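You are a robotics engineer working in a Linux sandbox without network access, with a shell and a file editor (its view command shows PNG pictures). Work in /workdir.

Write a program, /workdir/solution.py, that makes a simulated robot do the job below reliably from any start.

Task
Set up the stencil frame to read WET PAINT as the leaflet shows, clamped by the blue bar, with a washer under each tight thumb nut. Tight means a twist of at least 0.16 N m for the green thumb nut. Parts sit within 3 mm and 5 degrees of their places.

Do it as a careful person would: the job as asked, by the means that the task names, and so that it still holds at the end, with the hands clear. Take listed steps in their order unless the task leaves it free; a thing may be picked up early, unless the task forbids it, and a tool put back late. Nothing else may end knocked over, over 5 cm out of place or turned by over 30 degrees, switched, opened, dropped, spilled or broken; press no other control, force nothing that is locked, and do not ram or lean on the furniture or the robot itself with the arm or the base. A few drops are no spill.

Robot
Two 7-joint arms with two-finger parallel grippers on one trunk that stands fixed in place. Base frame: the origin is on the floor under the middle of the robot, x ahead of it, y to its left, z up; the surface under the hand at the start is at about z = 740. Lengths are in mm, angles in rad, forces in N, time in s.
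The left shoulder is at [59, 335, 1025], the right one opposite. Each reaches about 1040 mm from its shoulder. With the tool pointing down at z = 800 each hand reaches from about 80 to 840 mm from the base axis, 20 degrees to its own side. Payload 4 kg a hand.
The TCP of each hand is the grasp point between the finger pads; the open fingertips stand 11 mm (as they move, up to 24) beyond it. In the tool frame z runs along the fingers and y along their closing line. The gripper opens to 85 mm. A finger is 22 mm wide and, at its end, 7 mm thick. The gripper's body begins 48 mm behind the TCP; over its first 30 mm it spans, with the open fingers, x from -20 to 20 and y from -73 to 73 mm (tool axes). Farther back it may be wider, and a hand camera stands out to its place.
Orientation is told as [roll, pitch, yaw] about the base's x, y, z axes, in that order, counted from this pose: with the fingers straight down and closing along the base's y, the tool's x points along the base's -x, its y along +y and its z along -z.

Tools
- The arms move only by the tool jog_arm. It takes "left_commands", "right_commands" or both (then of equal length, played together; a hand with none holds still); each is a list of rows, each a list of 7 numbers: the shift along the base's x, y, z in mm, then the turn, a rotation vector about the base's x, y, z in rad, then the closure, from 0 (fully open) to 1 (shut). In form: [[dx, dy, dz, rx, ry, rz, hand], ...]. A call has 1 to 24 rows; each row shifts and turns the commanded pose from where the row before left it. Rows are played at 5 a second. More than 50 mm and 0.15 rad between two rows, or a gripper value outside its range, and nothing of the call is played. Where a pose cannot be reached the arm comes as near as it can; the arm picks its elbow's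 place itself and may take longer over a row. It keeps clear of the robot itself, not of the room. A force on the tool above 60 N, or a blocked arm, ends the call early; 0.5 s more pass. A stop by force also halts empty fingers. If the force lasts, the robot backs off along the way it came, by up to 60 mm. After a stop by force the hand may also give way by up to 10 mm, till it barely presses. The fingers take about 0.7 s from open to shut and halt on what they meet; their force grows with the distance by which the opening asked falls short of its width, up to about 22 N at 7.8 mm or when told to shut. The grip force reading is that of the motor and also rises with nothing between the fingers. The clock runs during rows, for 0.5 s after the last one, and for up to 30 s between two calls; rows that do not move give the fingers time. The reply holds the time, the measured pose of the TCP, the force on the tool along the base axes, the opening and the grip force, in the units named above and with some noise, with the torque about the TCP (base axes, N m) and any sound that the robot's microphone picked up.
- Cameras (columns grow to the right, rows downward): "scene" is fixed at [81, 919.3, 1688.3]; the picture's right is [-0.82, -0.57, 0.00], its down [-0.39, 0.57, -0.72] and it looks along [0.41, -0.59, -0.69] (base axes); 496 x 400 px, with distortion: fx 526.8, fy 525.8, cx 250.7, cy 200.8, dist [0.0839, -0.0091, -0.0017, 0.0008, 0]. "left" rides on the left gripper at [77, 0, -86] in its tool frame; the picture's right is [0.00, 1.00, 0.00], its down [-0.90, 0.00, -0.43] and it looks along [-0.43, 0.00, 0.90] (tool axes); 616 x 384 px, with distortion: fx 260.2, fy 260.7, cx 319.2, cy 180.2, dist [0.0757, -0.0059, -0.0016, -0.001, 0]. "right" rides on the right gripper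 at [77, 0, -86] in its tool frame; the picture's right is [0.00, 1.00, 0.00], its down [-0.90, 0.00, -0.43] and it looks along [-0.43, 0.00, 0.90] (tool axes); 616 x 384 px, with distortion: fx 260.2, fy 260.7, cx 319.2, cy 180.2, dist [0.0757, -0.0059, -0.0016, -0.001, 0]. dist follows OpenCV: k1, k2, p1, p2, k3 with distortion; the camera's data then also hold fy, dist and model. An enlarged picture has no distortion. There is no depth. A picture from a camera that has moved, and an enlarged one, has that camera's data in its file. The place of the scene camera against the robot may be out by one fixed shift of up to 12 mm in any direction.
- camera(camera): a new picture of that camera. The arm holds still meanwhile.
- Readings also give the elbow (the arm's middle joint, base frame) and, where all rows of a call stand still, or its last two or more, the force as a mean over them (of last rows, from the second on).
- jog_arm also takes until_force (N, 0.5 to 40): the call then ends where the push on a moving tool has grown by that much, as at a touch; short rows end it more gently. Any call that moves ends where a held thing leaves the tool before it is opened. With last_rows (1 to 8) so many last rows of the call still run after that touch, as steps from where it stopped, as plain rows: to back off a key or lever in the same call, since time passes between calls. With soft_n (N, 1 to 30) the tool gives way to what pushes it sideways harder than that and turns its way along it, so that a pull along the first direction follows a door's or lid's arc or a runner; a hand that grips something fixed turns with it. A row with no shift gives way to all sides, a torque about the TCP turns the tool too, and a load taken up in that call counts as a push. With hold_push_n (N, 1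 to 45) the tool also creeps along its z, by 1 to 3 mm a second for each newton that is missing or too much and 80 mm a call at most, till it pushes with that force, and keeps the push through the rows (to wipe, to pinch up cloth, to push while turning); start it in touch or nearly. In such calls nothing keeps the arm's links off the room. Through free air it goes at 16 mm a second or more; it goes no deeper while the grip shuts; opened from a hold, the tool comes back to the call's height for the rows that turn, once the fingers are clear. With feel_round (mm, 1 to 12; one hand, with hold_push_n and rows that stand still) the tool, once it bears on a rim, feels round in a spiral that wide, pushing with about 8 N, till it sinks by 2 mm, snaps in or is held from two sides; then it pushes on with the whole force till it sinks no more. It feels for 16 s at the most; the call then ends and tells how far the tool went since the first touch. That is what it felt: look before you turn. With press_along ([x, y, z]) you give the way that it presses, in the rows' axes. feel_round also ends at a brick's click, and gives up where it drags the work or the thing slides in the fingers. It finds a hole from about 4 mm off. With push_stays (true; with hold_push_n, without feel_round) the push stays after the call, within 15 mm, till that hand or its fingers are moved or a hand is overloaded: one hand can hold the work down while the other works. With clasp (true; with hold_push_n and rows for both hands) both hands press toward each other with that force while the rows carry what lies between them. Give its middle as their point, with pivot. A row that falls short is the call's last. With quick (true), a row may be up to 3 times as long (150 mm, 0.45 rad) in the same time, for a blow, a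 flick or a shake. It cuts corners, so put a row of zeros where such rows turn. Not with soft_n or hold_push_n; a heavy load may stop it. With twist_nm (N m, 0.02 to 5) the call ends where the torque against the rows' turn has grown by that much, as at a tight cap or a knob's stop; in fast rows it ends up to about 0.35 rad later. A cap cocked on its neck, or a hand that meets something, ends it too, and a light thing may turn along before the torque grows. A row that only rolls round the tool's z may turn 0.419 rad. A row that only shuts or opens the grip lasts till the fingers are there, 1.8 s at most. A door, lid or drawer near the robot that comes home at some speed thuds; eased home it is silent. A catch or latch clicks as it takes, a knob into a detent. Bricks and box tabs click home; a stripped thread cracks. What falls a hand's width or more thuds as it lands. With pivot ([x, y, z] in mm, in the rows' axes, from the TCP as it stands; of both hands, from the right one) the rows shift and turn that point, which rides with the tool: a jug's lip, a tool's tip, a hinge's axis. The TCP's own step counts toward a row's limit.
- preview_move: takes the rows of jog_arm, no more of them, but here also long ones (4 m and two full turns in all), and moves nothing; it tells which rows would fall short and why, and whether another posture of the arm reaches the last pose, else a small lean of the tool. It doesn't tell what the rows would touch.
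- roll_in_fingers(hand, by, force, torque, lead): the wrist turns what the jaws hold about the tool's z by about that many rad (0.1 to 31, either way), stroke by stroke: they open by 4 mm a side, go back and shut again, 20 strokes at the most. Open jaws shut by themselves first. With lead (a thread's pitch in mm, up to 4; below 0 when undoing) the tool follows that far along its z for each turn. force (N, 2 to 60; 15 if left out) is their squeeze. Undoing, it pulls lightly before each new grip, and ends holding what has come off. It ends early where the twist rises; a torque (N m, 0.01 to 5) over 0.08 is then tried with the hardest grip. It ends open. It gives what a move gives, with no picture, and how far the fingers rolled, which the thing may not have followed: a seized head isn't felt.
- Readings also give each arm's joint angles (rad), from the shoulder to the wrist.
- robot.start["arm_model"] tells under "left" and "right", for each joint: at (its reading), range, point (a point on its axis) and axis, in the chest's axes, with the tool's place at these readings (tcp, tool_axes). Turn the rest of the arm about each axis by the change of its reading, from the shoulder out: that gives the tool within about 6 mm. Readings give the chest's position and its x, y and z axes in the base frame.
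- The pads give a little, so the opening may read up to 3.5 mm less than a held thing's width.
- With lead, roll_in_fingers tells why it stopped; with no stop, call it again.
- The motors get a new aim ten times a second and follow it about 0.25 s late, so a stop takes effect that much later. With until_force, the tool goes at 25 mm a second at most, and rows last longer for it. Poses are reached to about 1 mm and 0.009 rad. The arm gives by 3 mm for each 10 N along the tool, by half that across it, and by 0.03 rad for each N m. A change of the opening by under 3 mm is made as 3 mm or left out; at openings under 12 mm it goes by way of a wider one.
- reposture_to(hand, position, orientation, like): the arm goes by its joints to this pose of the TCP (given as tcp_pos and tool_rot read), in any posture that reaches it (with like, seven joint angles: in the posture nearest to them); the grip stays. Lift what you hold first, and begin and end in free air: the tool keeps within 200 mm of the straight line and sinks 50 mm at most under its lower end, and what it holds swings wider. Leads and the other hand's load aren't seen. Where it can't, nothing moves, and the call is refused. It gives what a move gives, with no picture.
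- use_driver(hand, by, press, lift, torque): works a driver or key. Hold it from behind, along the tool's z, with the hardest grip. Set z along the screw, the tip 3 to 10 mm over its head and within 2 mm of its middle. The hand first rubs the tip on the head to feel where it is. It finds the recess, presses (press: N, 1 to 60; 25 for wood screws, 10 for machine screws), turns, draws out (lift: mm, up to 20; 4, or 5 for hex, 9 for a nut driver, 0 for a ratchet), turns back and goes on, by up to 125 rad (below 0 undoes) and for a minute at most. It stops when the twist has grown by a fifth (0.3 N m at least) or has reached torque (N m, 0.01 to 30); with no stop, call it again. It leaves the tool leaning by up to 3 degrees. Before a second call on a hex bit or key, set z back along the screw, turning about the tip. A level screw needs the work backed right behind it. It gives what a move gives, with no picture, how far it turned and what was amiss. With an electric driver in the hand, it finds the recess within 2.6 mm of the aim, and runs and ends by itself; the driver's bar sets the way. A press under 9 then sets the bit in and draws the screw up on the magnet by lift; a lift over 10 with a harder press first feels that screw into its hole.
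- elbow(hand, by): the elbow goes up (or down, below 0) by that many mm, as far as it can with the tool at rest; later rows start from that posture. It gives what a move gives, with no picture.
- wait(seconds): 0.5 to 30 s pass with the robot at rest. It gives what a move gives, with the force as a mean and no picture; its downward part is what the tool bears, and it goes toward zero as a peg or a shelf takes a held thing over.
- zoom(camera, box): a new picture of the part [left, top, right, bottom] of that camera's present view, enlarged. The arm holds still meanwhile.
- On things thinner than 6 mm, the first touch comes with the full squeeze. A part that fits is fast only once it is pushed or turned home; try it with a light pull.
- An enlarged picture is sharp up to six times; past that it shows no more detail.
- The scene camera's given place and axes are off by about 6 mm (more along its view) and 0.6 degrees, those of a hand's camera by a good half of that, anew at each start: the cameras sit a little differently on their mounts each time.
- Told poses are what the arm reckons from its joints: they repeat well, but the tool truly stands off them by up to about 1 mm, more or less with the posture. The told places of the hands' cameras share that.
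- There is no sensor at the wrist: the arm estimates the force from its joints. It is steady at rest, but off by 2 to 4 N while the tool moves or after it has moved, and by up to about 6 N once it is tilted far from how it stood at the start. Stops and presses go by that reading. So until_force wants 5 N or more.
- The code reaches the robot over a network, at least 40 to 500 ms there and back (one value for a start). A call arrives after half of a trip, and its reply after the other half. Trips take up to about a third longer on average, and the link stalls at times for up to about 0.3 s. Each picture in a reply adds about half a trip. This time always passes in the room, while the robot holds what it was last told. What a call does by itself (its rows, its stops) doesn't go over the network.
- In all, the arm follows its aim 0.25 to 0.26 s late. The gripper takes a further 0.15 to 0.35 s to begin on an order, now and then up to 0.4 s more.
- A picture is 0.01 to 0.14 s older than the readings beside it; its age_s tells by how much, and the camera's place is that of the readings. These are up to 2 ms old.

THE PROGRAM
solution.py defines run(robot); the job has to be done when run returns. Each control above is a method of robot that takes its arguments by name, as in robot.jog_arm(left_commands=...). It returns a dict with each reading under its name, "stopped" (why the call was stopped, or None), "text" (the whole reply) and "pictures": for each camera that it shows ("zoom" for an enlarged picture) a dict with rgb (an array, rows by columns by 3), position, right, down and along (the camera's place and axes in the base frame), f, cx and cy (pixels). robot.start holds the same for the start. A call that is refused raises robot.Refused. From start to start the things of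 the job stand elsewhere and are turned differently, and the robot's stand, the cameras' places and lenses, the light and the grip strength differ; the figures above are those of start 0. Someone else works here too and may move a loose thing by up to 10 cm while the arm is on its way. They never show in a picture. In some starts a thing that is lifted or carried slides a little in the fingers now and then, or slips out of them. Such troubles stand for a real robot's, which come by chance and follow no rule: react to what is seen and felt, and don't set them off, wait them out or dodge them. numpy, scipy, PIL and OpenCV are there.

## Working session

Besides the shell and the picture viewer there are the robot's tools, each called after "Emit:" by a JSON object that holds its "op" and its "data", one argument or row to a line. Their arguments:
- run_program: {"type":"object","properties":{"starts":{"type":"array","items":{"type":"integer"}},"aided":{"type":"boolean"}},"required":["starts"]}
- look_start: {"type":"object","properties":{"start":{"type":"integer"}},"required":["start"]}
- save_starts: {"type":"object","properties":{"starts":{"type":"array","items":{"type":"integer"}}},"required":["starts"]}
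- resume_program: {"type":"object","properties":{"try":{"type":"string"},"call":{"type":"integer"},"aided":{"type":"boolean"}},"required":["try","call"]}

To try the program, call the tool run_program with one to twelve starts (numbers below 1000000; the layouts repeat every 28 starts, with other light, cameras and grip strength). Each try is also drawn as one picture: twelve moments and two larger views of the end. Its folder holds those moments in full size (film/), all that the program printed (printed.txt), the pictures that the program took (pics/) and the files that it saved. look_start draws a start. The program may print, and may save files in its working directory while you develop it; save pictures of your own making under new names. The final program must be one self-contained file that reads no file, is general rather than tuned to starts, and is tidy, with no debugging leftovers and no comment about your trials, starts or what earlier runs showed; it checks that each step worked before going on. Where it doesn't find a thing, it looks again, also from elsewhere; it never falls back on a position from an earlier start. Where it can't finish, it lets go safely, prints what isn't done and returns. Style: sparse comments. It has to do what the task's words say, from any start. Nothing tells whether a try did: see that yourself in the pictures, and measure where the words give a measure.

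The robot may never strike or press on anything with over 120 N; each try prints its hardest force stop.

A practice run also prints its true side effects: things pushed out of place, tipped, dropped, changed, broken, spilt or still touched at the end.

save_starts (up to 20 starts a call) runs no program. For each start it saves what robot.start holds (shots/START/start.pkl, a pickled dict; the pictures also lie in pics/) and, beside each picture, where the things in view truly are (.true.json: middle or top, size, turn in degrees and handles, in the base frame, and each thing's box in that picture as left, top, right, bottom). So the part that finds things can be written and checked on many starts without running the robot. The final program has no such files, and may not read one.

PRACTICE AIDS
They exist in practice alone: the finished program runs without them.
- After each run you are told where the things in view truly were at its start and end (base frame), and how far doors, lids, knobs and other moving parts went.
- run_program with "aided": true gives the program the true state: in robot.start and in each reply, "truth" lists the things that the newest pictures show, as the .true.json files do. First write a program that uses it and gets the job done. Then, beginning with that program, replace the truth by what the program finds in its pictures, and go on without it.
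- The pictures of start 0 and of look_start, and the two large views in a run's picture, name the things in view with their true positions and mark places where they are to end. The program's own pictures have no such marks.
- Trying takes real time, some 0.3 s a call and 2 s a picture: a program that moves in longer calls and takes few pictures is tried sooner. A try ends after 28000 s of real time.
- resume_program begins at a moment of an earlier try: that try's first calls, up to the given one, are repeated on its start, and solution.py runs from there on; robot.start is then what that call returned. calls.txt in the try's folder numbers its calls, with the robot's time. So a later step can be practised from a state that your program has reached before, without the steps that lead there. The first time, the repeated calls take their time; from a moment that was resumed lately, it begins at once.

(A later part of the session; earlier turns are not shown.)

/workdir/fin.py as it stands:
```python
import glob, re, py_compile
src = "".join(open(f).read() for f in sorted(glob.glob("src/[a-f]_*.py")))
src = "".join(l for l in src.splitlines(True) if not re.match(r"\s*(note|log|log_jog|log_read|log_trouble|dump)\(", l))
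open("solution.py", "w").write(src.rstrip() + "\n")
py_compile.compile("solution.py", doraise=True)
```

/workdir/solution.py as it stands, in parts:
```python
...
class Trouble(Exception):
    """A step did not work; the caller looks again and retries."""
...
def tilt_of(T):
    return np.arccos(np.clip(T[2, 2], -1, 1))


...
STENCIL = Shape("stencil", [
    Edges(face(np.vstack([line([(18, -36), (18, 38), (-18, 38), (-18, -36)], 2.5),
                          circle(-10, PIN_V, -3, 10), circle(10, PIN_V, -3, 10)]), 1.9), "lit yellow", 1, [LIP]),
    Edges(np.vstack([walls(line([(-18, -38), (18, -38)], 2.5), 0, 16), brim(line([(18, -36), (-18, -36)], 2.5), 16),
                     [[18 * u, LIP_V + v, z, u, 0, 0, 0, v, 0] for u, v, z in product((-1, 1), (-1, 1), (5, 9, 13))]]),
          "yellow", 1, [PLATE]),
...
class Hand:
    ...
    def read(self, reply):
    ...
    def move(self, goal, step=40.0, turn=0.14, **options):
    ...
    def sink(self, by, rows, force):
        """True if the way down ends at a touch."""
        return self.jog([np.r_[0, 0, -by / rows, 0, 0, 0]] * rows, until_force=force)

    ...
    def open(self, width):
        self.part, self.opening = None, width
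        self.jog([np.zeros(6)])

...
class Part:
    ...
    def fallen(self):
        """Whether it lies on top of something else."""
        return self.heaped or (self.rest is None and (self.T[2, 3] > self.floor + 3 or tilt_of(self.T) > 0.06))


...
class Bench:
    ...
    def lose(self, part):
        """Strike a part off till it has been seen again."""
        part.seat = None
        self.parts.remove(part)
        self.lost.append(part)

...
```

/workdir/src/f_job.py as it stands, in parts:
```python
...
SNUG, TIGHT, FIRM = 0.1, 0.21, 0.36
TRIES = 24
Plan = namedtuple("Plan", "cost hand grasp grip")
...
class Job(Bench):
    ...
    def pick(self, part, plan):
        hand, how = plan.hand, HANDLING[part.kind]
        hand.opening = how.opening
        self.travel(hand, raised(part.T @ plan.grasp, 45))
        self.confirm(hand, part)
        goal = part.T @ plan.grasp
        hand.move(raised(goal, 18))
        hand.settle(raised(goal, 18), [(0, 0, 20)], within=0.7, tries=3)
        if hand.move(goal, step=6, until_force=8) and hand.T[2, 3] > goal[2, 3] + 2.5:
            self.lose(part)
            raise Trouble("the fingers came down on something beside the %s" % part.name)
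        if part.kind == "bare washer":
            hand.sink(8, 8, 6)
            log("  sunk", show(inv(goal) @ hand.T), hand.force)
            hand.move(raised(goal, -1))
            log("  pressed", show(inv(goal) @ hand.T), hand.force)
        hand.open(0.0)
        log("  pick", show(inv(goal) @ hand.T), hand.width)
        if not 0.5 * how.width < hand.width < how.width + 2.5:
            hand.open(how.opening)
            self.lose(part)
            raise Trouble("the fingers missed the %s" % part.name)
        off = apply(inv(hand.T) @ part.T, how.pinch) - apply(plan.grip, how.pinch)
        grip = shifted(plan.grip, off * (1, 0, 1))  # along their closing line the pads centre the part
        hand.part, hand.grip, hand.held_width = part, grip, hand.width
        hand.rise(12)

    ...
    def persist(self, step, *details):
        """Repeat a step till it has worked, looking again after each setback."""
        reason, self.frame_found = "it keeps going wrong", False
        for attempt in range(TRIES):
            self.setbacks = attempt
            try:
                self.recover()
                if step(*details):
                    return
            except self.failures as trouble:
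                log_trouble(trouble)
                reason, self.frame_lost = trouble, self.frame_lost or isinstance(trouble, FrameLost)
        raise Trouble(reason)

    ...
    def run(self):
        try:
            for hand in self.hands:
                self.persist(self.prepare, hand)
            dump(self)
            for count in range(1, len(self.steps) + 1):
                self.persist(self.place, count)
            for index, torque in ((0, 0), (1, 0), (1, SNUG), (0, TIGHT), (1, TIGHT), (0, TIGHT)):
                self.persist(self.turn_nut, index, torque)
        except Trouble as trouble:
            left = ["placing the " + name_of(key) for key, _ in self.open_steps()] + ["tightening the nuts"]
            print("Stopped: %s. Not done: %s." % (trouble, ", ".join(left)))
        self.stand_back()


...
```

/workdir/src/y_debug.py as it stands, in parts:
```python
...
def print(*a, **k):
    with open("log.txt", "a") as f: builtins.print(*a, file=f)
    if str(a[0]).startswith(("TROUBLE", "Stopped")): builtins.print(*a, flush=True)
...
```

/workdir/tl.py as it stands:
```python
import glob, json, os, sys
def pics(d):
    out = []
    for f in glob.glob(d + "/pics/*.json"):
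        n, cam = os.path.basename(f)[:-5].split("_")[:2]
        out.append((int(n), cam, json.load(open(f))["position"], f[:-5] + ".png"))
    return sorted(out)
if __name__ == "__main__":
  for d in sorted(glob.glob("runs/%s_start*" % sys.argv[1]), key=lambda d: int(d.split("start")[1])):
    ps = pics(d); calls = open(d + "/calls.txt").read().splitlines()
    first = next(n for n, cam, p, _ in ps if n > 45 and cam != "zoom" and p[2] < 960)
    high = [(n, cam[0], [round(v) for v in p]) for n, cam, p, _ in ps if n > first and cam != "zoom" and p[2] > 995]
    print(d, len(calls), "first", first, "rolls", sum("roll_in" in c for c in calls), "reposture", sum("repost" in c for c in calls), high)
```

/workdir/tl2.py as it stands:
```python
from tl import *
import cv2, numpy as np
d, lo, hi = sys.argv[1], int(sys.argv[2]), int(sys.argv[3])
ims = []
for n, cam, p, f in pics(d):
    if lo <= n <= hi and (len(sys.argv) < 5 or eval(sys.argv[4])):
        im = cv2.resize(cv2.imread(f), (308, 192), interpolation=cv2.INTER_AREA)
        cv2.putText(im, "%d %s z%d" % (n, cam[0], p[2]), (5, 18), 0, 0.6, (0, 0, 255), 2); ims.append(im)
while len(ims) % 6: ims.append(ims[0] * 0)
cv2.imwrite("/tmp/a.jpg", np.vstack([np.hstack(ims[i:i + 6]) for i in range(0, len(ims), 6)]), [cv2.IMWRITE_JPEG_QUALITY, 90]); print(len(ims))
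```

```bash
cd /workdir; python tl.py 073 | cut -c1-420; python tl2.py runs/073_start91 205 330 "cam!='zoom' or n<270" && cp /tmp/a.jpg /tmp/b.jpg; sed -n 215,275p runs/073_start91/calls.txt | tr '\n' ';'; sed -n 742,868p solution.py
```

```text
runs/073_start90 566 first 88 rolls 19 reposture 0 []
runs/073_start91 772 first 69 rolls 0 reposture 0 [(71, 'l', [644, -61, 1029]), (263, 'r', [580, 130, 1026]), (268, 'r', [603, 23, 1026]), (275, 'r', [503, 70, 1025]), (289, 'r', [581, -20, 1026]), (295, 'r', [525, 70, 1026]), (302, 'r', [635, 70, 1026]), (314, 'r', [620, 89, 1026]), (320, 'r', [594, -17, 1026]), (326, 'r', [521, 58, 1026]), (339, 'l', [625, -1, 1025]), (344, 'l', [589, 102, 1026]), (351, 'l', [524, 
runs/073_start92 539 first 67 rolls 18 reposture 0 [(225, 'l', [661, 73, 1027])]
runs/073_start93 524 first 70 rolls 18 reposture 0 [(79, 'r', [708, -159, 1018]), (92, 'r', [690, -160, 1015])]
runs/073_start94 496 first 72 rolls 18 reposture 0 [(75, 'l', [636, -11, 1027]), (299, 'r', [686, -178, 1022])]
runs/073_start95 532 first 68 rolls 18 reposture 0 [(308, 'r', [764, -187, 1026])]
runs/073_start96 556 first 68 rolls 19 reposture 0 [(224, 'l', [620, -96, 1027]), (291, 'l', [675, 228, 1026])]
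runs/073_start97 523 first 74 rolls 19 reposture 0 [(211, 'r', [690, -225, 1027]), (317, 'r', [403, -154, 1026])]
runs/073_start98 529 first 70 rolls 18 reposture 0 []
runs/073_start99 515 first 72 rolls 19 reposture 0 [(199, 'l', [763, 439, 1028])]
runs/073_start100 507 first 67 rolls 18 reposture 0 [(69, 'l', [681, -16, 1025]), (226, 'r', [677, -131, 1014]), (283, 'l', [764, 357, 1027])]
runs/073_start113 519 first 67 rolls 19 reposture 0 [(187, 'l', [688, 455, 1021]), (438, 'l', [590, 509, 1027])]
30
215 251.6 s jog_arm;216 254.7 s jog_arm;217 259.8 s jog_arm;218 259.9 s camera;219 261.1 s jog_arm;220 262.8 s jog_arm;221 264.2 s jog_arm;222 265.5 s jog_arm;223 266.7 s jog_arm;224 268.8 s jog_arm;225 274.2 s jog_arm;226 275.3 s jog_arm;227 275.4 s camera;228 277.3 s jog_arm;229 278.9 s jog_arm;230 279.1 s camera;231 279.5 s zoom;232 279.9 s zoom;233 280.3 s zoom;234 284.5 s jog_arm;235 284.6 s camera;236 285.1 s zoom;237 285.5 s zoom;238 285.8 s zoom;239 291.7 s jog_arm;240 293.5 s jog_arm;241 293.7 s camera;242 294.1 s zoom;243 294.5 s zoom;244 294.8 s zoom;245 303.4 s jog_arm;246 306.3 s jog_arm;247 307.3 s jog_arm;248 307.5 s camera;249 308.6 s jog_arm;250 309.5 s jog_arm;251 311.0 s jog_arm;252 312.6 s jog_arm;253 314.4 s jog_arm;254 314.5 s camera;255 315.0 s zoom;256 315.4 s zoom;257 315.7 s zoom;258 321.3 s jog_arm;259 323.4 s jog_arm;260 323.5 s camera;261 323.9 s zoom;262 324.3 s zoom;263 324.9 s zoom;264 325.2 s zoom;265 329.4 s jog_arm;266 329.6 s camera;267 330.1 s zoom;268 330.5 s zoom;269 330.9 s zoom;270 331.2 s zoom;271 336.5 s jog_arm;272 337.6 s jog_arm;273 337.7 s camera;274 338.8 s jog_arm;275 340.2 s jog_arm;

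class Part:
    def __init__(self, shape, T, key=None, rest=None, floor=BENCH, heaped=False):
        self.shape, self.T, self.rest, self.floor, self.heaped = shape, T, rest, floor, heaped
        self.family = shape.name.split()[0]
        self.key = self.family if key is None else key
        self.name = name_of(self.key)
        self.kind = "bare washer" if shape is WASHER and rest is None else shape.name
        self.tipped = self.key == "nut" and shape is not NUT
        self.seat = None  # its pose in the frame, once it is there

    def solids(self):
        own = [(self.T, box) for box in self.shape.boxes]
        return own if self.rest is None else own + [(self.rest, box) for box in REST.boxes]

    def fallen(self):
        """Whether it lies on top of something else."""
        return self.heaped or (self.rest is None and (self.T[2, 3] > self.floor + 3 or tilt_of(self.T) > 0.06))


def name_of(key):
    return key if len(key) > 1 else "%s stencil" % (key.strip() or "blank")


def freedom(shape, fallen):
    """The spread of a fit for a loose part."""
    if shape is BAR:
        return [8, 4, 6, 0.05, 0.04, 0.03] if fallen else [8, 3, 0.4, 0.004, 0.002, 0.03]
    return [*([4, 4, 6, 0.12, 0.12] if fallen else [3, 3, 0.4, 0.004, 0.004]), 0.001 if shape.round else 0.08]


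def nearer(T, view, height):
    """The pose that looks alike from this view, but lies higher."""
    sight = view.T[:3, 3] - T[:3, 3]
    return shifted(T, sight * height / sight[2])


def fit_lying(starts, view, frame, solids, reaches):
    """The best fit among shapes that lie flat on the bench or, failing that, have fallen onto something."""
    def trial(shape, T, height):
        found = fit(shape, [view], nearer(T, view, height), freedom(shape, height),
                    (7, 5, *reaches) if height else reaches, solids)
        body = apply(found.T, box_points(shape.boxes[0]))
        in_frame = box_gap(body, frame, ((-203, -43, -20), (203, 43, 6))).min() < 0
        return found._replace(quality=0.0) if in_frame or found.T[2, 3] < BENCH - 3 else found

    flat = max((trial(*start, 0) for start in starts), key=lambda found: found.quality)
    if flat.quality >= 0.8 or flat.shape is REST:
        return flat
    fallen = max((trial(*start, height) for start, height in product(starts, (6, 14, 26))),
                 key=lambda found: found.quality - tilt_of(found.T) / 2)
    return fallen if fallen.quality > max(flat.quality + 0.1, 0.7) else flat


class Bench:
    """Where the frame, the parts and the leaflets are, and how the hands get about among them."""

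    def __init__(self, robot):
        self.robot = robot
        self.hands = [Hand(robot, "left"), Hand(robot, "right")]
        self.parts, self.lost, self.charts, self.leaflets = [], [], [], None
        self.frame_lost = self.frame_found = False

    def other(self, hand):
        return self.hands[hand is self.hands[0]]

    def solids(self, but=None):
        return [solid for part in self.parts if part is not but for solid in part.solids()]

    def seated_solids(self, shape):
        return [solid for part in self.seated(shape) for solid in part.solids()]

    def obstacles(self, but=None):
        return self.solids(but) + [(self.hands[0].frame, box) for box in FRAME.boxes]

    def loose(self, key):
        return [part for part in self.parts if part.key == key and part.seat is None]

    def seated(self, shape):
        return [part for part in self.parts if part.shape is shape and part.seat is not None]

    def lose(self, part):
        """Strike a part off till it has been seen again."""
        part.seat = None
        self.parts.remove(part)
        self.lost.append(part)

    # -------- getting about

    def headroom(self, hand, T):
        """The gap between the leaflets and the hand with its load."""
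        points = np.vstack([hand_points(hand.opening), hand.load()])
        return self.leaflets.gap(apply(T, points)) if self.leaflets else np.inf

    def park(self, hand):
        if apart(hand.T, hand.home()) > 20:
            self.fly(hand, hand.home())

    def travel(self, hand, goal):
        self.park(self.other(hand))
        self.fly(hand, goal)

    def fly(self, hand, goal):
        """Go to the goal; the wrist rolls only while the hand isn't leaning steeply."""
        if hand.flipped:
            hand.unwind()
        for T in (hand.T, goal) if abs(hand.angles(goal)[2] - hand.angles(hand.T)[2]) > 0.6 else ():
            if lean_of(T) > 0.61:
                self.cross(hand, tool(T[:3, 3] + 70 * UP, yaw_of(T @ DOWN)))
        self.cross(hand, goal)

    def cross(self, hand, goal):
        """Go above everything on the bench, backing off from the leaflets where the straight way is tight."""
        points = np.vstack([finger_points(max(hand.opening, hand.width)), hand.load()])
        long_load = bool(hand.part and hand.part.shape is BAR)
        lifts = [max(0, CRUISE + 12 * long_load - apply(T, points)[:, 2].min()) for T in (hand.T, goal)]
        if lifts[0] > 2:
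            hand.move(raised(hand.T, lifts[0]), step=20)
        stops = [raised(goal, lifts[1])]
        gaps = [self.headroom(hand, T) for T in hand.path(hand.T, stops[0])]
        if min(gaps) < min(20, gaps[0] - 1, gaps[-1] - 1):
            limit = self.leaflets.front.min() - 115
            stops = [shifted(T, (min(0, limit - T[0, 3]), 0, 0)) for T in (hand.T, stops[0])] + stops
        for stop in stops + [goal]:
            if offset(stop, hand.T) > 3:
                hand.move(stop, *((25, 0.08) if long_load else ()))
```

View /tmp/b.jpg

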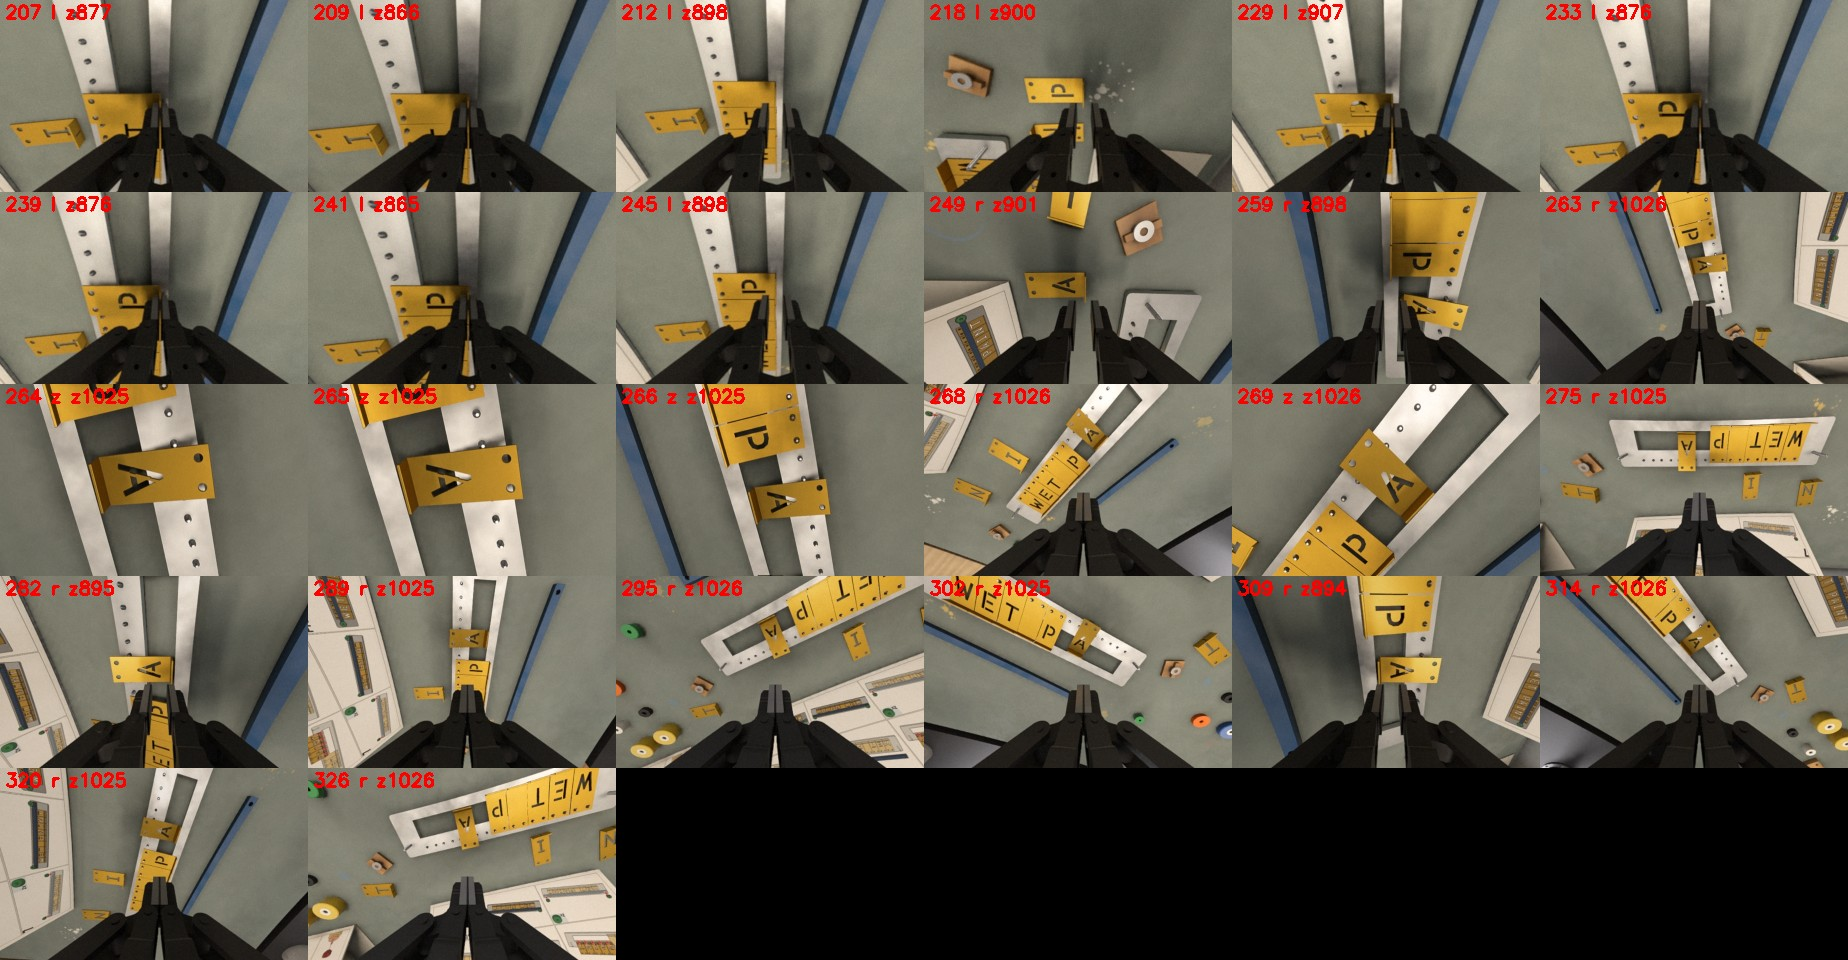

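```bash
cd /workdir && python - <<'E'
p='src/f_job.py'; s=open(p).read()
def sub(a,b):
    global s
    assert s.count(a)==1,a
    s=s.replace(a,b)
sub('''        if hand.move(goal, step=6, until_force=8) and hand.T[2, 3] > goal[2, 3] + 2.5:
            self.lose(part)
            raise Trouble("the fingers came down on something beside''','''        leeway = 10.5 if part.shape is STENCIL and part.fallen() else 2.5  # a sunken lip is taken by what stands out
        if hand.move(goal, step=6, until_force=8) and hand.T[2, 3] > goal[2, 3] + leeway:
            self.lose(part)
            raise Trouble("the fingers came down on something beside''')
open(p,'w').write(s)
E
python fin.py && diff sol_072.py solution.py; cp solution.py sol_074.py
python - <<'E'
s=open('/workdir/sol_074.py').read()
s=s.replace('''        leeway = 10.5 if''','''        _g = goal.copy()
        leeway = 10.5 if''')
s=s.replace('''        if part.kind == "bare washer":
            hand.sink(8, 8, 6)''','''        print("pick", part.name, part.fallen(), "above goal %.1f tilt %.2f" % (hand.T[2, 3] - goal[2, 3], tilt_of(part.T)), part.T[:3, 3].round(1))
        if part.kind == "bare washer":
            hand.sink(8, 8, 6)''')
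s=s.replace('''                reason, self.frame_lost = trouble,''','''                print("trouble", trouble, [h.T[2, 3].round(1) for h in self.hands])
                reason, self.frame_lost = trouble,''')
s=s.replace('''            for count in range(1, len(self.steps) + 1):
                self.persist(self.place, count)
''','''            for count in range(1, 7):
                self.persist(self.place, count)
            return
''').replace("TRIES = 24","TRIES = 6")
open('/workdir/solution.py','w').write(s)
E
```

```text
1282c1282,1283
<         if hand.move(goal, step=6, until_force=8) and hand.T[2, 3] > goal[2, 3] + 2.5:
---
>         leeway = 10.5 if part.shape is STENCIL and part.fallen() else 2.5  # a sunken lip is taken by what stands out
>         if hand.move(goal, step=6, until_force=8) and hand.T[2, 3] > goal[2, 3] + leeway:
```

Emit:
{"op": "run_program", "data": {
  "starts": [91],
  "aided": true
}}

```text
start 91: the program ran to its end; ended at 321 s after 259 calls; force stops 0; side effects: none; picture: runs/074_start91/film.png
truly, at the start (base frame, mm): stencil frame middle [568.0, 108.0, 761.0], turned -91.0 degrees; letter stencil middle [680.0, -29.0, 748.0], turned -94.0 degrees; letter stencil middle [684.0, 251.0, 748.0], turned -97.0 degrees; letter stencil middle [676.0, -215.0, 748.0], turned 167.0 degrees; blank stencil middle [693.0, 113.0, 748.0], turned -76.0 degrees; letter stencil middle [689.0, 400.0, 748.0], turned 96.0 degrees; letter stencil middle [701.0, -104.0, 748.0], turned -89.0 degrees; letter stencil middle [674.0, 191.0, 748.0], turned -86.0 degrees; letter stencil middle [697.0, 326.0, 748.0], turned -83.0 degrees; letter stencil middle [690.0, 31.0, 748.0], turned -90.0 degrees; blue clamp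 bar middle [447.0, 147.0, 746.0], turned -95.0 degrees; steel washer middle [590.0, 409.0, 757.0], turned 71.0 degrees; steel washer middle [608.0, -171.0, 757.0], turned 116.0 degrees; green thumb nut middle [526.0, 424.0, 748.0], turned 109.0 degrees; green thumb nut middle [451.0, -194.0, 748.0], turned -36.0 degrees; washer rest middle [608.0, -171.0, 748.0], turned -64.0 degrees
truly, at the end (base frame, mm): stencil frame middle [568.0, 108.0, 761.0], turned -91.0 degrees; letter stencil middle [572.0, 256.0, 759.0], turned -91.0 degrees; letter stencil middle [571.0, 220.0, 759.0], turned -91.0 degrees; letter stencil middle [676.0, -215.0, 748.0], turned 167.0 degrees; blank stencil middle [569.0, 145.0, 759.0], turned -92.0 degrees; letter stencil middle [569.0, 108.0, 759.0], turned -92.0 degrees; letter stencil middle [567.0, 71.0, 759.0], turned -91.0 degrees; letter stencil middle [674.0, 191.0, 748.0], turned -86.0 degrees; letter stencil middle [697.0, 326.0, 748.0], turned -83.0 degrees; letter stencil middle [570.0, 182.0, 759.0], turned -91.0 degrees; blue clamp bar middle [447.0, 147.0, 746.0], turned -95.0 degrees; steel washer middle [590.0, 409.0, 757.0], turned 71.0 degrees; steel washer middle [608.0, -171.0, 757.0], turned 116.0 degrees; green thumb nut middle [526.0, 424.0, 748.0], turned 109.0 degrees; green thumb nut middle [451.0, -194.0, 748.0], turned -36.0 degrees; washer rest middle [608.0, -171.0, 748.0], turned -64.0 degrees
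pick W stencil False above goal 0.3 tilt 0.01 [679.4 -28.8 739.7]
pick E stencil False above goal 0.4 tilt 0.01 [683.4 250.4 740. ]
trouble the E stencil has left the fingers [np.float64(821.6), np.float64(1040.8)]
pick E stencil True above goal 0.4 tilt 0.30 [628.1 229.7 747.3]
pick T stencil False above goal 0.1 tilt 0.01 [689.3  30.6 739.7]
pick blank stencil False above goal 0.5 tilt 0.01 [692.4 112.6 739.8]
trouble the blank stencil has left the fingers [np.float64(780.4), np.float64(1040.8)]
pick blank stencil False above goal 0.4 tilt 0.00 [692.1 112.4 739.5]
pick P stencil False above goal -0.8 tilt 0.01 [689.4 399.9 739.3]
pick A stencil False above goal -0.9 tilt 0.01 [ 699.1 -103.4  739.7]
```

```bash
cd /workdir && python - <<'E'
p='src/f_job.py'; s=open(p).read()
def sub(a,b):
    global s
    assert s.count(a)==1,a
    s=s.replace(a,b)
sub('''        leeway = 10.5 if part.shape is STENCIL and part.fallen() else 2.5  # a sunken lip is taken by what stands out
''','''        # As a last resort, a lip that has sunk beside something is taken by what stands out of it.
        leeway = 10.5 if part.shape is STENCIL and part.fallen() and self.setbacks > 2 else 2.5
''')
open(p,'w').write(s)
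E
python fin.py && diff sol_072.py solution.py; cp solution.py sol_075.py; awk 'length>120' solution.py | wc -l; grep -c "print(" solution.py; uptime
```

```text
1282c1282,1284
<         if hand.move(goal, step=6, until_force=8) and hand.T[2, 3] > goal[2, 3] + 2.5:
---
>         # As a last resort, a lip that has sunk beside something is taken by what stands out of it.
>         leeway = 10.5 if part.shape is STENCIL and part.fallen() and self.setbacks > 2 else 2.5
>         if hand.move(goal, step=6, until_force=8) and hand.T[2, 3] > goal[2, 3] + leeway:
0
1
 08:03:49 up 22:22,  0 users,  load average: 0.08, 0.03, 0.05
```

Emit:
{"op": "run_program", "data": {
  "starts": [119,101,102,103,104,105,106,107,108,109]
}}

```text
start 119: the program ran to its end; ended at 1274 s after 509 calls; force stops 0; side effects: none; picture: runs/075_start119/film.png
truly, at the start (base frame, mm): stencil frame middle [568.0, 108.0, 761.0], turned -91.0 degrees; letter stencil middle [680.0, -29.0, 748.0], turned -94.0 degrees; letter stencil middle [684.0, 251.0, 748.0], turned -97.0 degrees; letter stencil middle [676.0, -215.0, 748.0], turned 167.0 degrees; blank stencil middle [693.0, 113.0, 748.0], turned -76.0 degrees; letter stencil middle [689.0, 400.0, 748.0], turned 96.0 degrees; letter stencil middle [701.0, -104.0, 748.0], turned -89.0 degrees; letter stencil middle [674.0, 191.0, 748.0], turned -86.0 degrees; letter stencil middle [696.0, 326.0, 748.0], turned -83.0 degrees; letter stencil middle [690.0, 31.0, 748.0], turned -90.0 degrees; blue clamp bar middle [447.0, 147.0, 746.0], turned -95.0 degrees; steel washer middle [589.0, 409.0, 757.0], turned 71.0 degrees; steel washer middle [608.0, -171.0, 757.0], turned 116.0 degrees; green thumb nut middle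 [526.0, 424.0, 748.0], turned 109.0 degrees; green thumb nut middle [452.0, -193.0, 748.0], turned -36.0 degrees; washer rest middle [608.0, -171.0, 748.0], turned -64.0 degrees
truly, at the end (base frame, mm): stencil frame middle [568.0, 108.0, 761.0], turned -91.0 degrees; letter stencil middle [571.0, 256.0, 759.0], turned -92.0 degrees; letter stencil middle [571.0, 219.0, 759.0], turned -92.0 degrees; letter stencil middle [564.0, -40.0, 759.0], turned -90.0 degrees; blank stencil middle [569.0, 146.0, 759.0], turned -92.0 degrees; letter stencil middle [568.0, 108.0, 759.0], turned -91.0 degrees; letter stencil middle [567.0, 72.0, 759.0], turned -92.0 degrees; letter stencil middle [566.0, 35.0, 759.0], turned -92.0 degrees; letter stencil middle [566.0, -3.0, 759.0], turned -92.0 degrees; letter stencil middle [570.0, 182.0, 759.0], turned -92.0 degrees; blue clamp bar middle [586.0, 108.0, 759.0], turned -91.0 degrees; steel washer middle [591.0, 297.0, 766.0], turned 178.0 degrees; green thumb nut middle [590.0, 298.0, 775.0], turned 100.0 degrees; green thumb nut middle [581.0, -82.0, 775.0], turned 51.0 degrees; washer rest middle [608.0, -171.0, 748.0], turned -64.0 degrees; orange end disc middle [520.0, -340.0, 745.0], turned 90.0 degrees

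start 101: the program ran to its end; ended at 1160 s after 505 calls; force stops 0; side effects: none; picture: runs/075_start101/film.png
truly, at the start (base frame, mm): stencil frame middle [556.0, 58.0, 761.0], turned -89.0 degrees; letter stencil middle [694.0, -73.0, 748.0], turned -86.0 degrees; letter stencil middle [685.0, 195.0, 748.0], turned -76.0 degrees; letter stencil middle [672.0, -260.0, 748.0], turned -49.0 degrees; blank stencil middle [668.0, 66.0, 748.0], turned -95.0 degrees; letter stencil middle [676.0, 429.0, 748.0], turned 20.0 degrees; letter stencil middle [684.0, -137.0, 748.0], turned -101.0 degrees; letter stencil middle [701.0, 131.0, 748.0], turned -90.0 degrees; letter stencil middle [672.0, 260.0, 748.0], turned -86.0 degrees; letter stencil middle [677.0, -1.0, 748.0], turned -93.0 degrees; blue clamp bar middle [434.0, 63.0, 746.0], turned -79.0 degrees; steel washer middle [547.0, 345.0, 757.0], turned 74.0 degrees; steel washer middle [564.0, -256.0, 757.0], turned 105.0 degrees; green thumb nut middle [482.0, 379.0, 748.0], turned -139.0 degrees; green thumb nut middle [601.0, -194.0, 748.0], turned 180.0 degrees; washer rest middle [564.0, -256.0, 748.0], turned -75.0 degrees
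truly, at the end (base frame, mm): stencil frame middle [555.0, 58.0, 761.0], turned -89.0 degrees; letter stencil middle [553.0, 207.0, 759.0], turned -89.0 degrees; letter stencil middle [553.0, 169.0, 759.0], turned -89.0 degrees; letter stencil middle [558.0, -89.0, 759.0], turned -89.0 degrees; blank stencil middle [554.0, 96.0, 759.0], turned -89.0 degrees; letter stencil middle [556.0, 58.0, 759.0], turned -89.0 degrees; letter stencil middle [556.0, 21.0, 759.0], turned -89.0 degrees; letter stencil middle [557.0, -16.0, 759.0], turned -90.0 degrees; letter stencil middle [558.0, -53.0, 759.0], turned -89.0 degrees; letter stencil middle [554.0, 132.0, 759.0], turned -89.0 degrees; blue clamp bar middle [574.0, 58.0, 759.0], turned -89.0 degrees; green thumb nut middle [569.0, 248.0, 775.0], turned 174.0 degrees; green thumb nut middle [577.0, -132.0, 775.0], turned 105.0 degrees; washer rest middle [564.0, -256.0, 748.0], turned -75.0 degrees; orange end disc middle [520.0, -390.0, 745.0], turned 90.0 degrees; short black spacer middle [605.0, -390.0, 745.0], turned 90.0 degrees

start 102: the program ran to its end; ended at 1077 s after 540 calls; force stops 0; side effects: none; picture: runs/075_start102/film.png
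truly, at the start (base frame, mm): stencil frame middle [553.0, 186.0, 761.0], turned -88.0 degrees; letter stencil middle [688.0, 70.0, 748.0], turned -93.0 degrees; letter stencil middle [692.0, 355.0, 748.0], turned -100.0 degrees; letter stencil middle [751.0, -148.0, 748.0], turned -142.0 degrees; blank stencil middle [697.0, 221.0, 748.0], turned -92.0 degrees; letter stencil middle [682.0, 571.0, 748.0], turned -79.0 degrees; letter stencil middle [672.0, -6.0, 748.0], turned -78.0 degrees; letter stencil middle [680.0, 292.0, 748.0], turned -87.0 degrees; letter stencil middle [734.0, 440.0, 748.0], turned -79.0 degrees; letter stencil middle [664.0, 147.0, 748.0], turned -96.0 degrees; blue clamp bar middle [411.0, 100.0, 746.0], turned -104.0 degrees; steel washer middle [592.0, 456.0, 757.0], turned 110.0 degrees; steel washer middle [611.0, -97.0, 757.0], turned 71.0 degrees; green thumb nut middle [424.0, 421.0, 748.0], turned 118.0 degrees; green thumb nut middle [426.0, -155.0, 748.0], turned -84.0 degrees; orange end disc middle [520.0, -240.0, 745.0], turned 90.0 degrees
truly, at the end (base frame, mm): stencil frame middle [553.0, 186.0, 761.0], turned -88.0 degrees; letter stencil middle [547.0, 334.0, 759.0], turned -88.0 degrees; letter stencil middle [548.0, 297.0, 759.0], turned -88.0 degrees; letter stencil middle [559.0, 37.0, 759.0], turned -87.0 degrees; blank stencil middle [552.0, 223.0, 759.0], turned -88.0 degrees; letter stencil middle [553.0, 186.0, 759.0], turned -88.0 degrees; letter stencil middle [555.0, 149.0, 759.0], turned -88.0 degrees; letter stencil middle [556.0, 113.0, 759.0], turned -88.0 degrees; letter stencil middle [557.0, 75.0, 759.0], turned -88.0 degrees; letter stencil middle [550.0, 260.0, 759.0], turned -88.0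 degrees; blue clamp bar middle [571.0, 187.0, 759.0], turned 92.0 degrees; steel washer middle [564.0, 376.0, 766.0], turned 2.0 degrees; green thumb nut middle [563.0, 377.0, 775.0], turned -107.0 degrees; green thumb nut middle [578.0, -3.0, 775.0], turned -136.0 degrees; orange end disc middle [520.0, -240.0, 745.0], turned 90.0 degrees; washer rest middle [611.0, -97.0, 748.0], turned -109.0 degrees

start 103: the program ran to its end; ended at 1112 s after 491 calls; force stops 0; side effects: none; picture: runs/075_start103/film.png
truly, at the start (base frame, mm): stencil frame middle [568.0, 69.0, 761.0], turned -86.0 degrees; letter stencil middle [708.0, -73.0, 748.0], turned -105.0 degrees; letter stencil middle [739.0, 198.0, 748.0], turned -97.0 degrees; letter stencil middle [790.0, -236.0, 748.0], turned -83.0 degrees; blank stencil middle [722.0, 60.0, 748.0], turned -91.0 degrees; letter stencil middle [742.0, 354.0, 748.0], turned -94.0 degrees; letter stencil middle [742.0, -161.0, 748.0], turned -65.0 degrees; letter stencil middle [752.0, 125.0, 748.0], turned -97.0 degrees; letter stencil middle [768.0, 295.0, 748.0], turned -91.0 degrees; letter stencil middle [695.0, -1.0, 748.0], turned -100.0 degrees; blue clamp bar middle [409.0, 49.0, 746.0], turned -110.0 degrees; steel washer middle [636.0, 353.0, 757.0], turned 111.0 degrees; steel washer middle [642.0, -205.0, 757.0], turned 93.0 degrees; green thumb nut middle [469.0, 276.0, 748.0], turned -93.0 degrees; green thumb nut middle [447.0, -240.0, 748.0], turned 46.0 degrees; orange end disc middle [570.0, -390.0, 745.0], turned 90.0 degrees
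truly, at the end (base frame, mm): stencil frame middle [567.0, 69.0, 761.0], turned -86.0 degrees; letter stencil middle [557.0, 217.0, 759.0], turned -86.0 degrees; letter stencil middle [559.0, 179.0, 759.0], turned -86.0 degrees; letter stencil middle [578.0, -79.0, 759.0], turned -86.0 degrees; blank stencil middle [565.0, 106.0, 759.0], turned -86.0 degrees; letter stencil middle [567.0, 69.0, 759.0], turned -86.0 degrees; letter stencil middle [570.0, 32.0, 759.0], turned -86.0 degrees; letter stencil middle [573.0, -5.0, 759.0], turned -86.0 degrees; letter stencil middle [575.0, -42.0, 759.0], turned -86.0 degrees; letter stencil middle [563.0, 143.0, 759.0], turned -87.0 degrees; blue clamp bar middle [586.0, 71.0, 759.0], turned 94.0 degrees; steel washer middle [573.0, 260.0, 766.0], turned 5.0 degrees; green thumb nut middle [572.0, 260.0, 775.0], turned -151.0 degrees; green thumb nut middle [599.0, -119.0, 775.0], turned 7.0 degrees; orange end disc middle [570.0, -390.0, 745.0], turned 90.0 degrees; short black spacer middle [655.0, -390.0, 745.0], turned 90.0 degrees

start 104: the program ran to its end; ended at 1181 s after 514 calls; force stops 0; side effects: none; picture: runs/075_start104/film.png
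truly, at the start (base frame, mm): stencil frame middle [565.0, 98.0, 761.0], turned -90.0 degrees; letter stencil middle [700.0, -39.0, 748.0], turned -97.0 degrees; letter stencil middle [684.0, 251.0, 748.0], turned -83.0 degrees; letter stencil middle [617.0, -259.0, 748.0], turned -166.0 degrees; blank stencil middle [694.0, 115.0, 748.0], turned -92.0 degrees; letter stencil middle [686.0, 425.0, 748.0], turned 167.0 degrees; letter stencil middle [688.0, -109.0, 748.0], turned -86.0 degrees; letter stencil middle [695.0, 185.0, 748.0], turned -89.0 degrees; letter stencil middle [677.0, 323.0, 748.0], turned -95.0 degrees; letter stencil middle [693.0, 49.0, 748.0], turned -71.0 degrees; blue clamp bar middle [428.0, 126.0, 746.0], turned -86.0 degrees; steel washer middle [578.0, 378.0, 757.0], turned 113.0 degrees; steel washer middle [597.0, -171.0, 757.0], turned 94.0 degrees; green thumb nut middle [502.0, 353.0, 748.0], turned 12.0 degrees; green thumb nut middle [416.0, -150.0, 748.0], turned -177.0 degrees; orange end disc middle [520.0, -340.0, 745.0], turned 90.0 degrees
truly, at the end (base frame, mm): stencil frame middle [565.0, 97.0, 761.0], turned -90.0 degrees; letter stencil middle [565.0, 246.0, 759.0], turned -90.0 degrees; letter stencil middle [565.0, 209.0, 759.0], turned -90.0 degrees; letter stencil middle [566.0, -51.0, 759.0], turned -89.0 degrees; blank stencil middle [565.0, 135.0, 759.0], turned -90.0 degrees; letter stencil middle [566.0, 97.0, 759.0], turned -89.0 degrees; letter stencil middle [566.0, 61.0, 759.0], turned -90.0 degrees; letter stencil middle [566.0, 24.0, 759.0], turned -90.0 degrees; letter stencil middle [566.0, -13.0, 759.0], turned -89.0 degrees; letter stencil middle [565.0, 172.0, 759.0], turned -90.0 degrees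; blue clamp bar middle [584.0, 98.0, 759.0], turned -90.0 degrees; green thumb nut middle [583.0, 288.0, 775.0], turned 66.0 degrees; green thumb nut middle [584.0, -92.0, 775.0], turned 118.0 degrees; orange end disc middle [520.0, -340.0, 745.0], turned 90.0 degrees; washer rest middle [597.0, -171.0, 748.0], turned -86.0 degrees; short black spacer middle [605.0, -340.0, 745.0], turned 90.0 degrees

start 105: the program ran to its end; ended at 1085 s after 521 calls; force stops 0; side effects: none; picture: runs/075_start105/film.png
truly, at the start (base frame, mm): stencil frame middle [613.0, 150.0, 761.0], turned -91.0 degrees; letter stencil middle [732.0, 21.0, 748.0], turned -103.0 degrees; letter stencil middle [705.0, 303.0, 748.0], turned 7.0 degrees; letter stencil middle [760.0, -204.0, 748.0], turned 126.0 degrees; blank stencil middle [752.0, 169.0, 748.0], turned -86.0 degrees; letter stencil middle [669.0, 546.0, 748.0], turned 139.0 degrees; letter stencil middle [746.0, -79.0, 748.0], turned -105.0 degrees; letter stencil middle [721.0, 230.0, 748.0], turned -90.0 degrees; letter stencil middle [803.0, 424.0, 748.0], turned 56.0 degrees; letter stencil middle [725.0, 98.0, 748.0], turned -92.0 degrees; blue clamp bar middle [499.0, 143.0, 746.0], turned -84.0 degrees; steel washer middle [701.0, 426.0, 757.0], turned 77.0 degrees; steel washer middle [559.0, -153.0, 757.0], turned 71.0 degrees; green thumb nut middle [514.0, 391.0, 748.0], turned 82.0 degrees; green thumb nut middle [591.0, -92.0, 748.0], turned -97.0 degrees; orange end disc middle [570.0, -290.0, 745.0], turned 90.0 degrees
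truly, at the end (base frame, mm): stencil frame middle [613.0, 150.0, 761.0], turned -91.0 degrees; letter stencil middle [616.0, 298.0, 759.0], turned -92.0 degrees; letter stencil middle [615.0, 261.0, 759.0], turned -91.0 degrees; letter stencil middle [610.0, 2.0, 759.0], turned -91.0 degrees; blank stencil middle [614.0, 187.0, 759.0], turned -91.0 degrees; letter stencil middle [613.0, 149.0, 759.0], turned -92.0 degrees; letter stencil middle [613.0, 113.0, 759.0], turned -91.0 degrees; letter stencil middle [612.0, 76.0, 759.0], turned -91.0 degrees; letter stencil middle [611.0, 39.0, 759.0], turned -91.0 degrees; letter stencil middle [615.0, 224.0, 759.0], turned -91.0 degrees; blue clamp bar middle [632.0, 149.0, 759.0], turned 89.0 degrees; steel washer middle [636.0, 339.0, 766.0], turned -2.0 degrees; steel washer middle [627.0, -40.0, 766.0], turned -2.0 degrees; green thumb nut middle [635.0, 339.0, 775.0], turned 37.0 degrees; green thumb nut middle [627.0, -41.0, 775.0], turned -177.0 degrees; orange end disc middle [570.0, -290.0, 745.0], turned 90.0 degrees

start 106: the program ran to its end; ended at 1303 s after 495 calls; force stops 0; side effects: none; picture: runs/075_start106/film.png
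truly, at the start (base frame, mm): stencil frame middle [613.0, 160.0, 761.0], turned -90.0 degrees; letter stencil middle [718.0, 24.0, 748.0], turned -94.0 degrees; letter stencil middle [715.0, 295.0, 748.0], turned -119.0 degrees; letter stencil middle [803.0, -125.0, 748.0], turned -123.0 degrees; blank stencil middle [730.0, 173.0, 748.0], turned -92.0 degrees; letter stencil middle [788.0, 516.0, 748.0], turned -97.0 degrees; letter stencil middle [733.0, -36.0, 748.0], turned -86.0 degrees; letter stencil middle [735.0, 229.0, 748.0], turned -92.0 degrees; letter stencil middle [729.0, 368.0, 748.0], turned -98.0 degrees; letter stencil middle [732.0, 98.0, 748.0], turned -76.0 degrees; blue clamp bar middle [511.0, 153.0, 746.0], turned -88.0 degrees; steel washer middle [608.0, 475.0, 757.0], turned 64.0 degrees; steel washer middle [516.0, -121.0, 757.0], turned 69.0 degrees; green thumb nut middle [437.0, 343.0, 748.0], turned -65.0 degrees; green thumb nut middle [573.0, -168.0, 748.0], turned 83.0 degrees; orange end disc middle [570.0, -290.0, 745.0], turned 90.0 degrees
truly, at the end (base frame, mm): stencil frame middle [612.0, 160.0, 761.0], turned -90.0 degrees; letter stencil middle [613.0, 308.0, 759.0], turned -90.0 degrees; letter stencil middle [612.0, 272.0, 759.0], turned -90.0 degrees; letter stencil middle [613.0, 13.0, 759.0], turned -90.0 degrees; blank stencil middle [612.0, 198.0, 759.0], turned -90.0 degrees; letter stencil middle [612.0, 161.0, 759.0], turned -90.0 degrees; letter stencil middle [613.0, 123.0, 759.0], turned -90.0 degrees; letter stencil middle [612.0, 86.0, 759.0], turned -90.0 degrees; letter stencil middle [612.0, 49.0, 759.0], turned -90.0 degrees; letter stencil middle [612.0, 235.0, 759.0], turned -90.0 degrees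; blue clamp bar middle [631.0, 160.0, 759.0], turned -90.0 degrees; steel washer middle [631.0, 350.0, 766.0], turned 180.0 degrees; steel washer middle [631.0, -29.0, 766.0], turned 179.0 degrees; green thumb nut middle [630.0, 350.0, 775.0], turned -115.0 degrees; green thumb nut middle [630.0, -30.0, 775.0], turned 10.0 degrees; orange end disc middle [570.0, -290.0, 745.0], turned 90.0 degrees

start 107: the program ran to its end; ended at 1176 s after 507 calls; force stops 0; side effects: none; picture: runs/075_start107/film.png
truly, at the start (base frame, mm): stencil frame middle [563.0, 136.0, 761.0], turned -91.0 degrees; letter stencil middle [696.0, -18.0, 748.0], turned -88.0 degrees; letter stencil middle [704.0, 250.0, 748.0], turned -78.0 degrees; letter stencil middle [670.0, -209.0, 748.0], turned -28.0 degrees; blank stencil middle [701.0, 113.0, 748.0], turned -97.0 degrees; letter stencil middle [732.0, 493.0, 748.0], turned -9.0 degrees; letter stencil middle [650.0, -105.0, 748.0], turned 4.0 degrees; letter stencil middle [670.0, 180.0, 748.0], turned -92.0 degrees; letter stencil middle [693.0, 384.0, 748.0], turned -170.0 degrees; letter stencil middle [700.0, 41.0, 748.0], turned -79.0 degrees; blue clamp bar middle [446.0, 40.0, 746.0], turned -81.0 degrees; steel washer middle [618.0, 406.0, 757.0], turned 67.0 degrees; steel washer middle [585.0, -142.0, 757.0], turned 104.0 degrees; green thumb nut middle [553.0, 401.0, 748.0], turned -8.0 degrees; green thumb nut middle [532.0, -197.0, 748.0], turned 93.0 degrees; orange end disc middle [520.0, -340.0, 745.0], turned 90.0 degrees
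truly, at the end (base frame, mm): stencil frame middle [562.0, 136.0, 761.0], turned -91.0 degrees; letter stencil middle [564.0, 285.0, 759.0], turned -91.0 degrees; letter stencil middle [564.0, 247.0, 759.0], turned -91.0 degrees; letter stencil middle [559.0, -12.0, 759.0], turned -92.0 degrees; blank stencil middle [562.0, 174.0, 759.0], turned -92.0 degrees; letter stencil middle [562.0, 136.0, 759.0], turned -92.0 degrees; letter stencil middle [561.0, 99.0, 759.0], turned -91.0 degrees; letter stencil middle [561.0, 62.0, 759.0], turned -92.0 degrees; letter stencil middle [560.0, 25.0, 759.0], turned -91.0 degrees; letter stencil middle [563.0, 210.0, 759.0], turned -92.0 degrees; blue clamp bar middle [580.0, 136.0, 759.0], turned -91.0 degrees; steel washer middle [584.0, 325.0, 766.0], turned 180.0 degrees; green thumb nut middle [583.0, 325.0, 775.0], turned -74.0 degrees; green thumb nut middle [577.0, -54.0, 775.0], turned 48.0 degrees; orange end disc middle [520.0, -340.0, 745.0], turned 90.0 degrees; short black spacer middle [605.0, -340.0, 745.0], turned 90.0 degrees

start 108: the program ran to its end; ended at 1260 s after 526 calls; force stops 0; side effects: none; picture: runs/075_start108/film.png
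truly, at the start (base frame, mm): stencil frame middle [572.0, 86.0, 761.0], turned -93.0 degrees; letter stencil middle [682.0, -28.0, 748.0], turned -92.0 degrees; letter stencil middle [685.0, 256.0, 748.0], turned -89.0 degrees; letter stencil middle [752.0, -230.0, 748.0], turned -116.0 degrees; blank stencil middle [691.0, 113.0, 748.0], turned -90.0 degrees; letter stencil middle [741.0, 428.0, 748.0], turned -34.0 degrees; letter stencil middle [695.0, -134.0, 748.0], turned -103.0 degrees; letter stencil middle [691.0, 199.0, 748.0], turned -94.0 degrees; letter stencil middle [673.0, 350.0, 748.0], turned -88.0 degrees; letter stencil middle [685.0, 37.0, 748.0], turned -90.0 degrees; blue clamp bar middle [478.0, 104.0, 746.0], turned -89.0 degrees; steel washer middle [592.0, 392.0, 757.0], turned 87.0 degrees; steel washer middle [575.0, -187.0, 757.0], turned 91.0 degrees; green thumb nut middle [492.0, 369.0, 748.0], turned -21.0 degrees; green thumb nut middle [486.0, -225.0, 748.0], turned 1.0 degrees; orange end disc middle [520.0, -340.0, 745.0], turned 90.0 degrees
truly, at the end (base frame, mm): stencil frame middle [571.0, 86.0, 761.0], turned -93.0 degrees; letter stencil middle [579.0, 235.0, 759.0], turned -93.0 degrees; letter stencil middle [577.0, 197.0, 759.0], turned -93.0 degrees; letter stencil middle [564.0, -62.0, 759.0], turned -93.0 degrees; blank stencil middle [573.0, 124.0, 759.0], turned -93.0 degrees; letter stencil middle [572.0, 86.0, 759.0], turned -93.0 degrees; letter stencil middle [569.0, 49.0, 759.0], turned -93.0 degrees; letter stencil middle [568.0, 13.0, 759.0], turned -93.0 degrees; letter stencil middle [566.0, -25.0, 759.0], turned -93.0 degrees; letter stencil middle [575.0, 160.0, 759.0], turned -93.0 degrees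; blue clamp bar middle [590.0, 85.0, 759.0], turned -93.0 degrees; green thumb nut middle [598.0, 275.0, 775.0], turned -82.0 degrees; green thumb nut middle [580.0, -105.0, 775.0], turned -71.0 degrees; orange end disc middle [520.0, -340.0, 745.0], turned 90.0 degrees; washer rest middle [575.0, -187.0, 748.0], turned -89.0 degrees; short black spacer middle [605.0, -340.0, 745.0], turned 90.0 degrees

start 109: the program ran to its end; ended at 1199 s after 521 calls; force stops 0; side effects: none; picture: runs/075_start109/film.png
truly, at the start (base frame, mm): stencil frame middle [615.0, 162.0, 761.0], turned -89.0 degrees; letter stencil middle [735.0, 26.0, 748.0], turned -90.0 degrees; letter stencil middle [719.0, 299.0, 748.0], turned -92.0 degrees; letter stencil middle [625.0, -189.0, 748.0], turned -160.0 degrees; blank stencil middle [738.0, 158.0, 748.0], turned -92.0 degrees; letter stencil middle [743.0, 451.0, 748.0], turned 36.0 degrees; letter stencil middle [725.0, -53.0, 748.0], turned -77.0 degrees; letter stencil middle [729.0, 233.0, 748.0], turned -77.0 degrees; letter stencil middle [723.0, 362.0, 748.0], turned -86.0 degrees; letter stencil middle [730.0, 88.0, 748.0], turned -102.0 degrees; blue clamp bar middle [488.0, 119.0, 746.0], turned -93.0 degrees; steel washer middle [645.0, 446.0, 757.0], turned 81.0 degrees; steel washer middle [642.0, -89.0, 757.0], turned 89.0 degrees; green thumb nut middle [488.0, 362.0, 748.0], turned -43.0 degrees; green thumb nut middle [514.0, -139.0, 748.0], turned 138.0 degrees; washer rest middle [642.0, -89.0, 748.0], turned -91.0 degrees
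truly, at the end (base frame, mm): stencil frame middle [614.0, 162.0, 761.0], turned -89.0 degrees; letter stencil middle [611.0, 310.0, 759.0], turned -89.0 degrees; letter stencil middle [612.0, 273.0, 759.0], turned -89.0 degrees; letter stencil middle [617.0, 14.0, 759.0], turned -88.0 degrees; blank stencil middle [613.0, 199.0, 759.0], turned -89.0 degrees; letter stencil middle [614.0, 162.0, 759.0], turned -89.0 degrees; letter stencil middle [614.0, 125.0, 759.0], turned -89.0 degrees; letter stencil middle [615.0, 88.0, 759.0], turned -89.0 degrees; letter stencil middle [616.0, 51.0, 759.0], turned -89.0 degrees; letter stencil middle [612.0, 236.0, 759.0], turned -89.0 degrees; blue clamp bar middle [632.0, 163.0, 759.0], turned 91.0 degrees; steel washer middle [629.0, 352.0, 766.0], turned 1.0 degrees; green thumb nut middle [628.0, 353.0, 775.0], turned -74.0 degrees; green thumb nut middle [635.0, -27.0, 775.0], turned 68.0 degrees; washer rest middle [642.0, -89.0, 748.0], turned -91.0 degrees; orange end disc middle [570.0, -290.0, 745.0], turned 90.0 degrees
```

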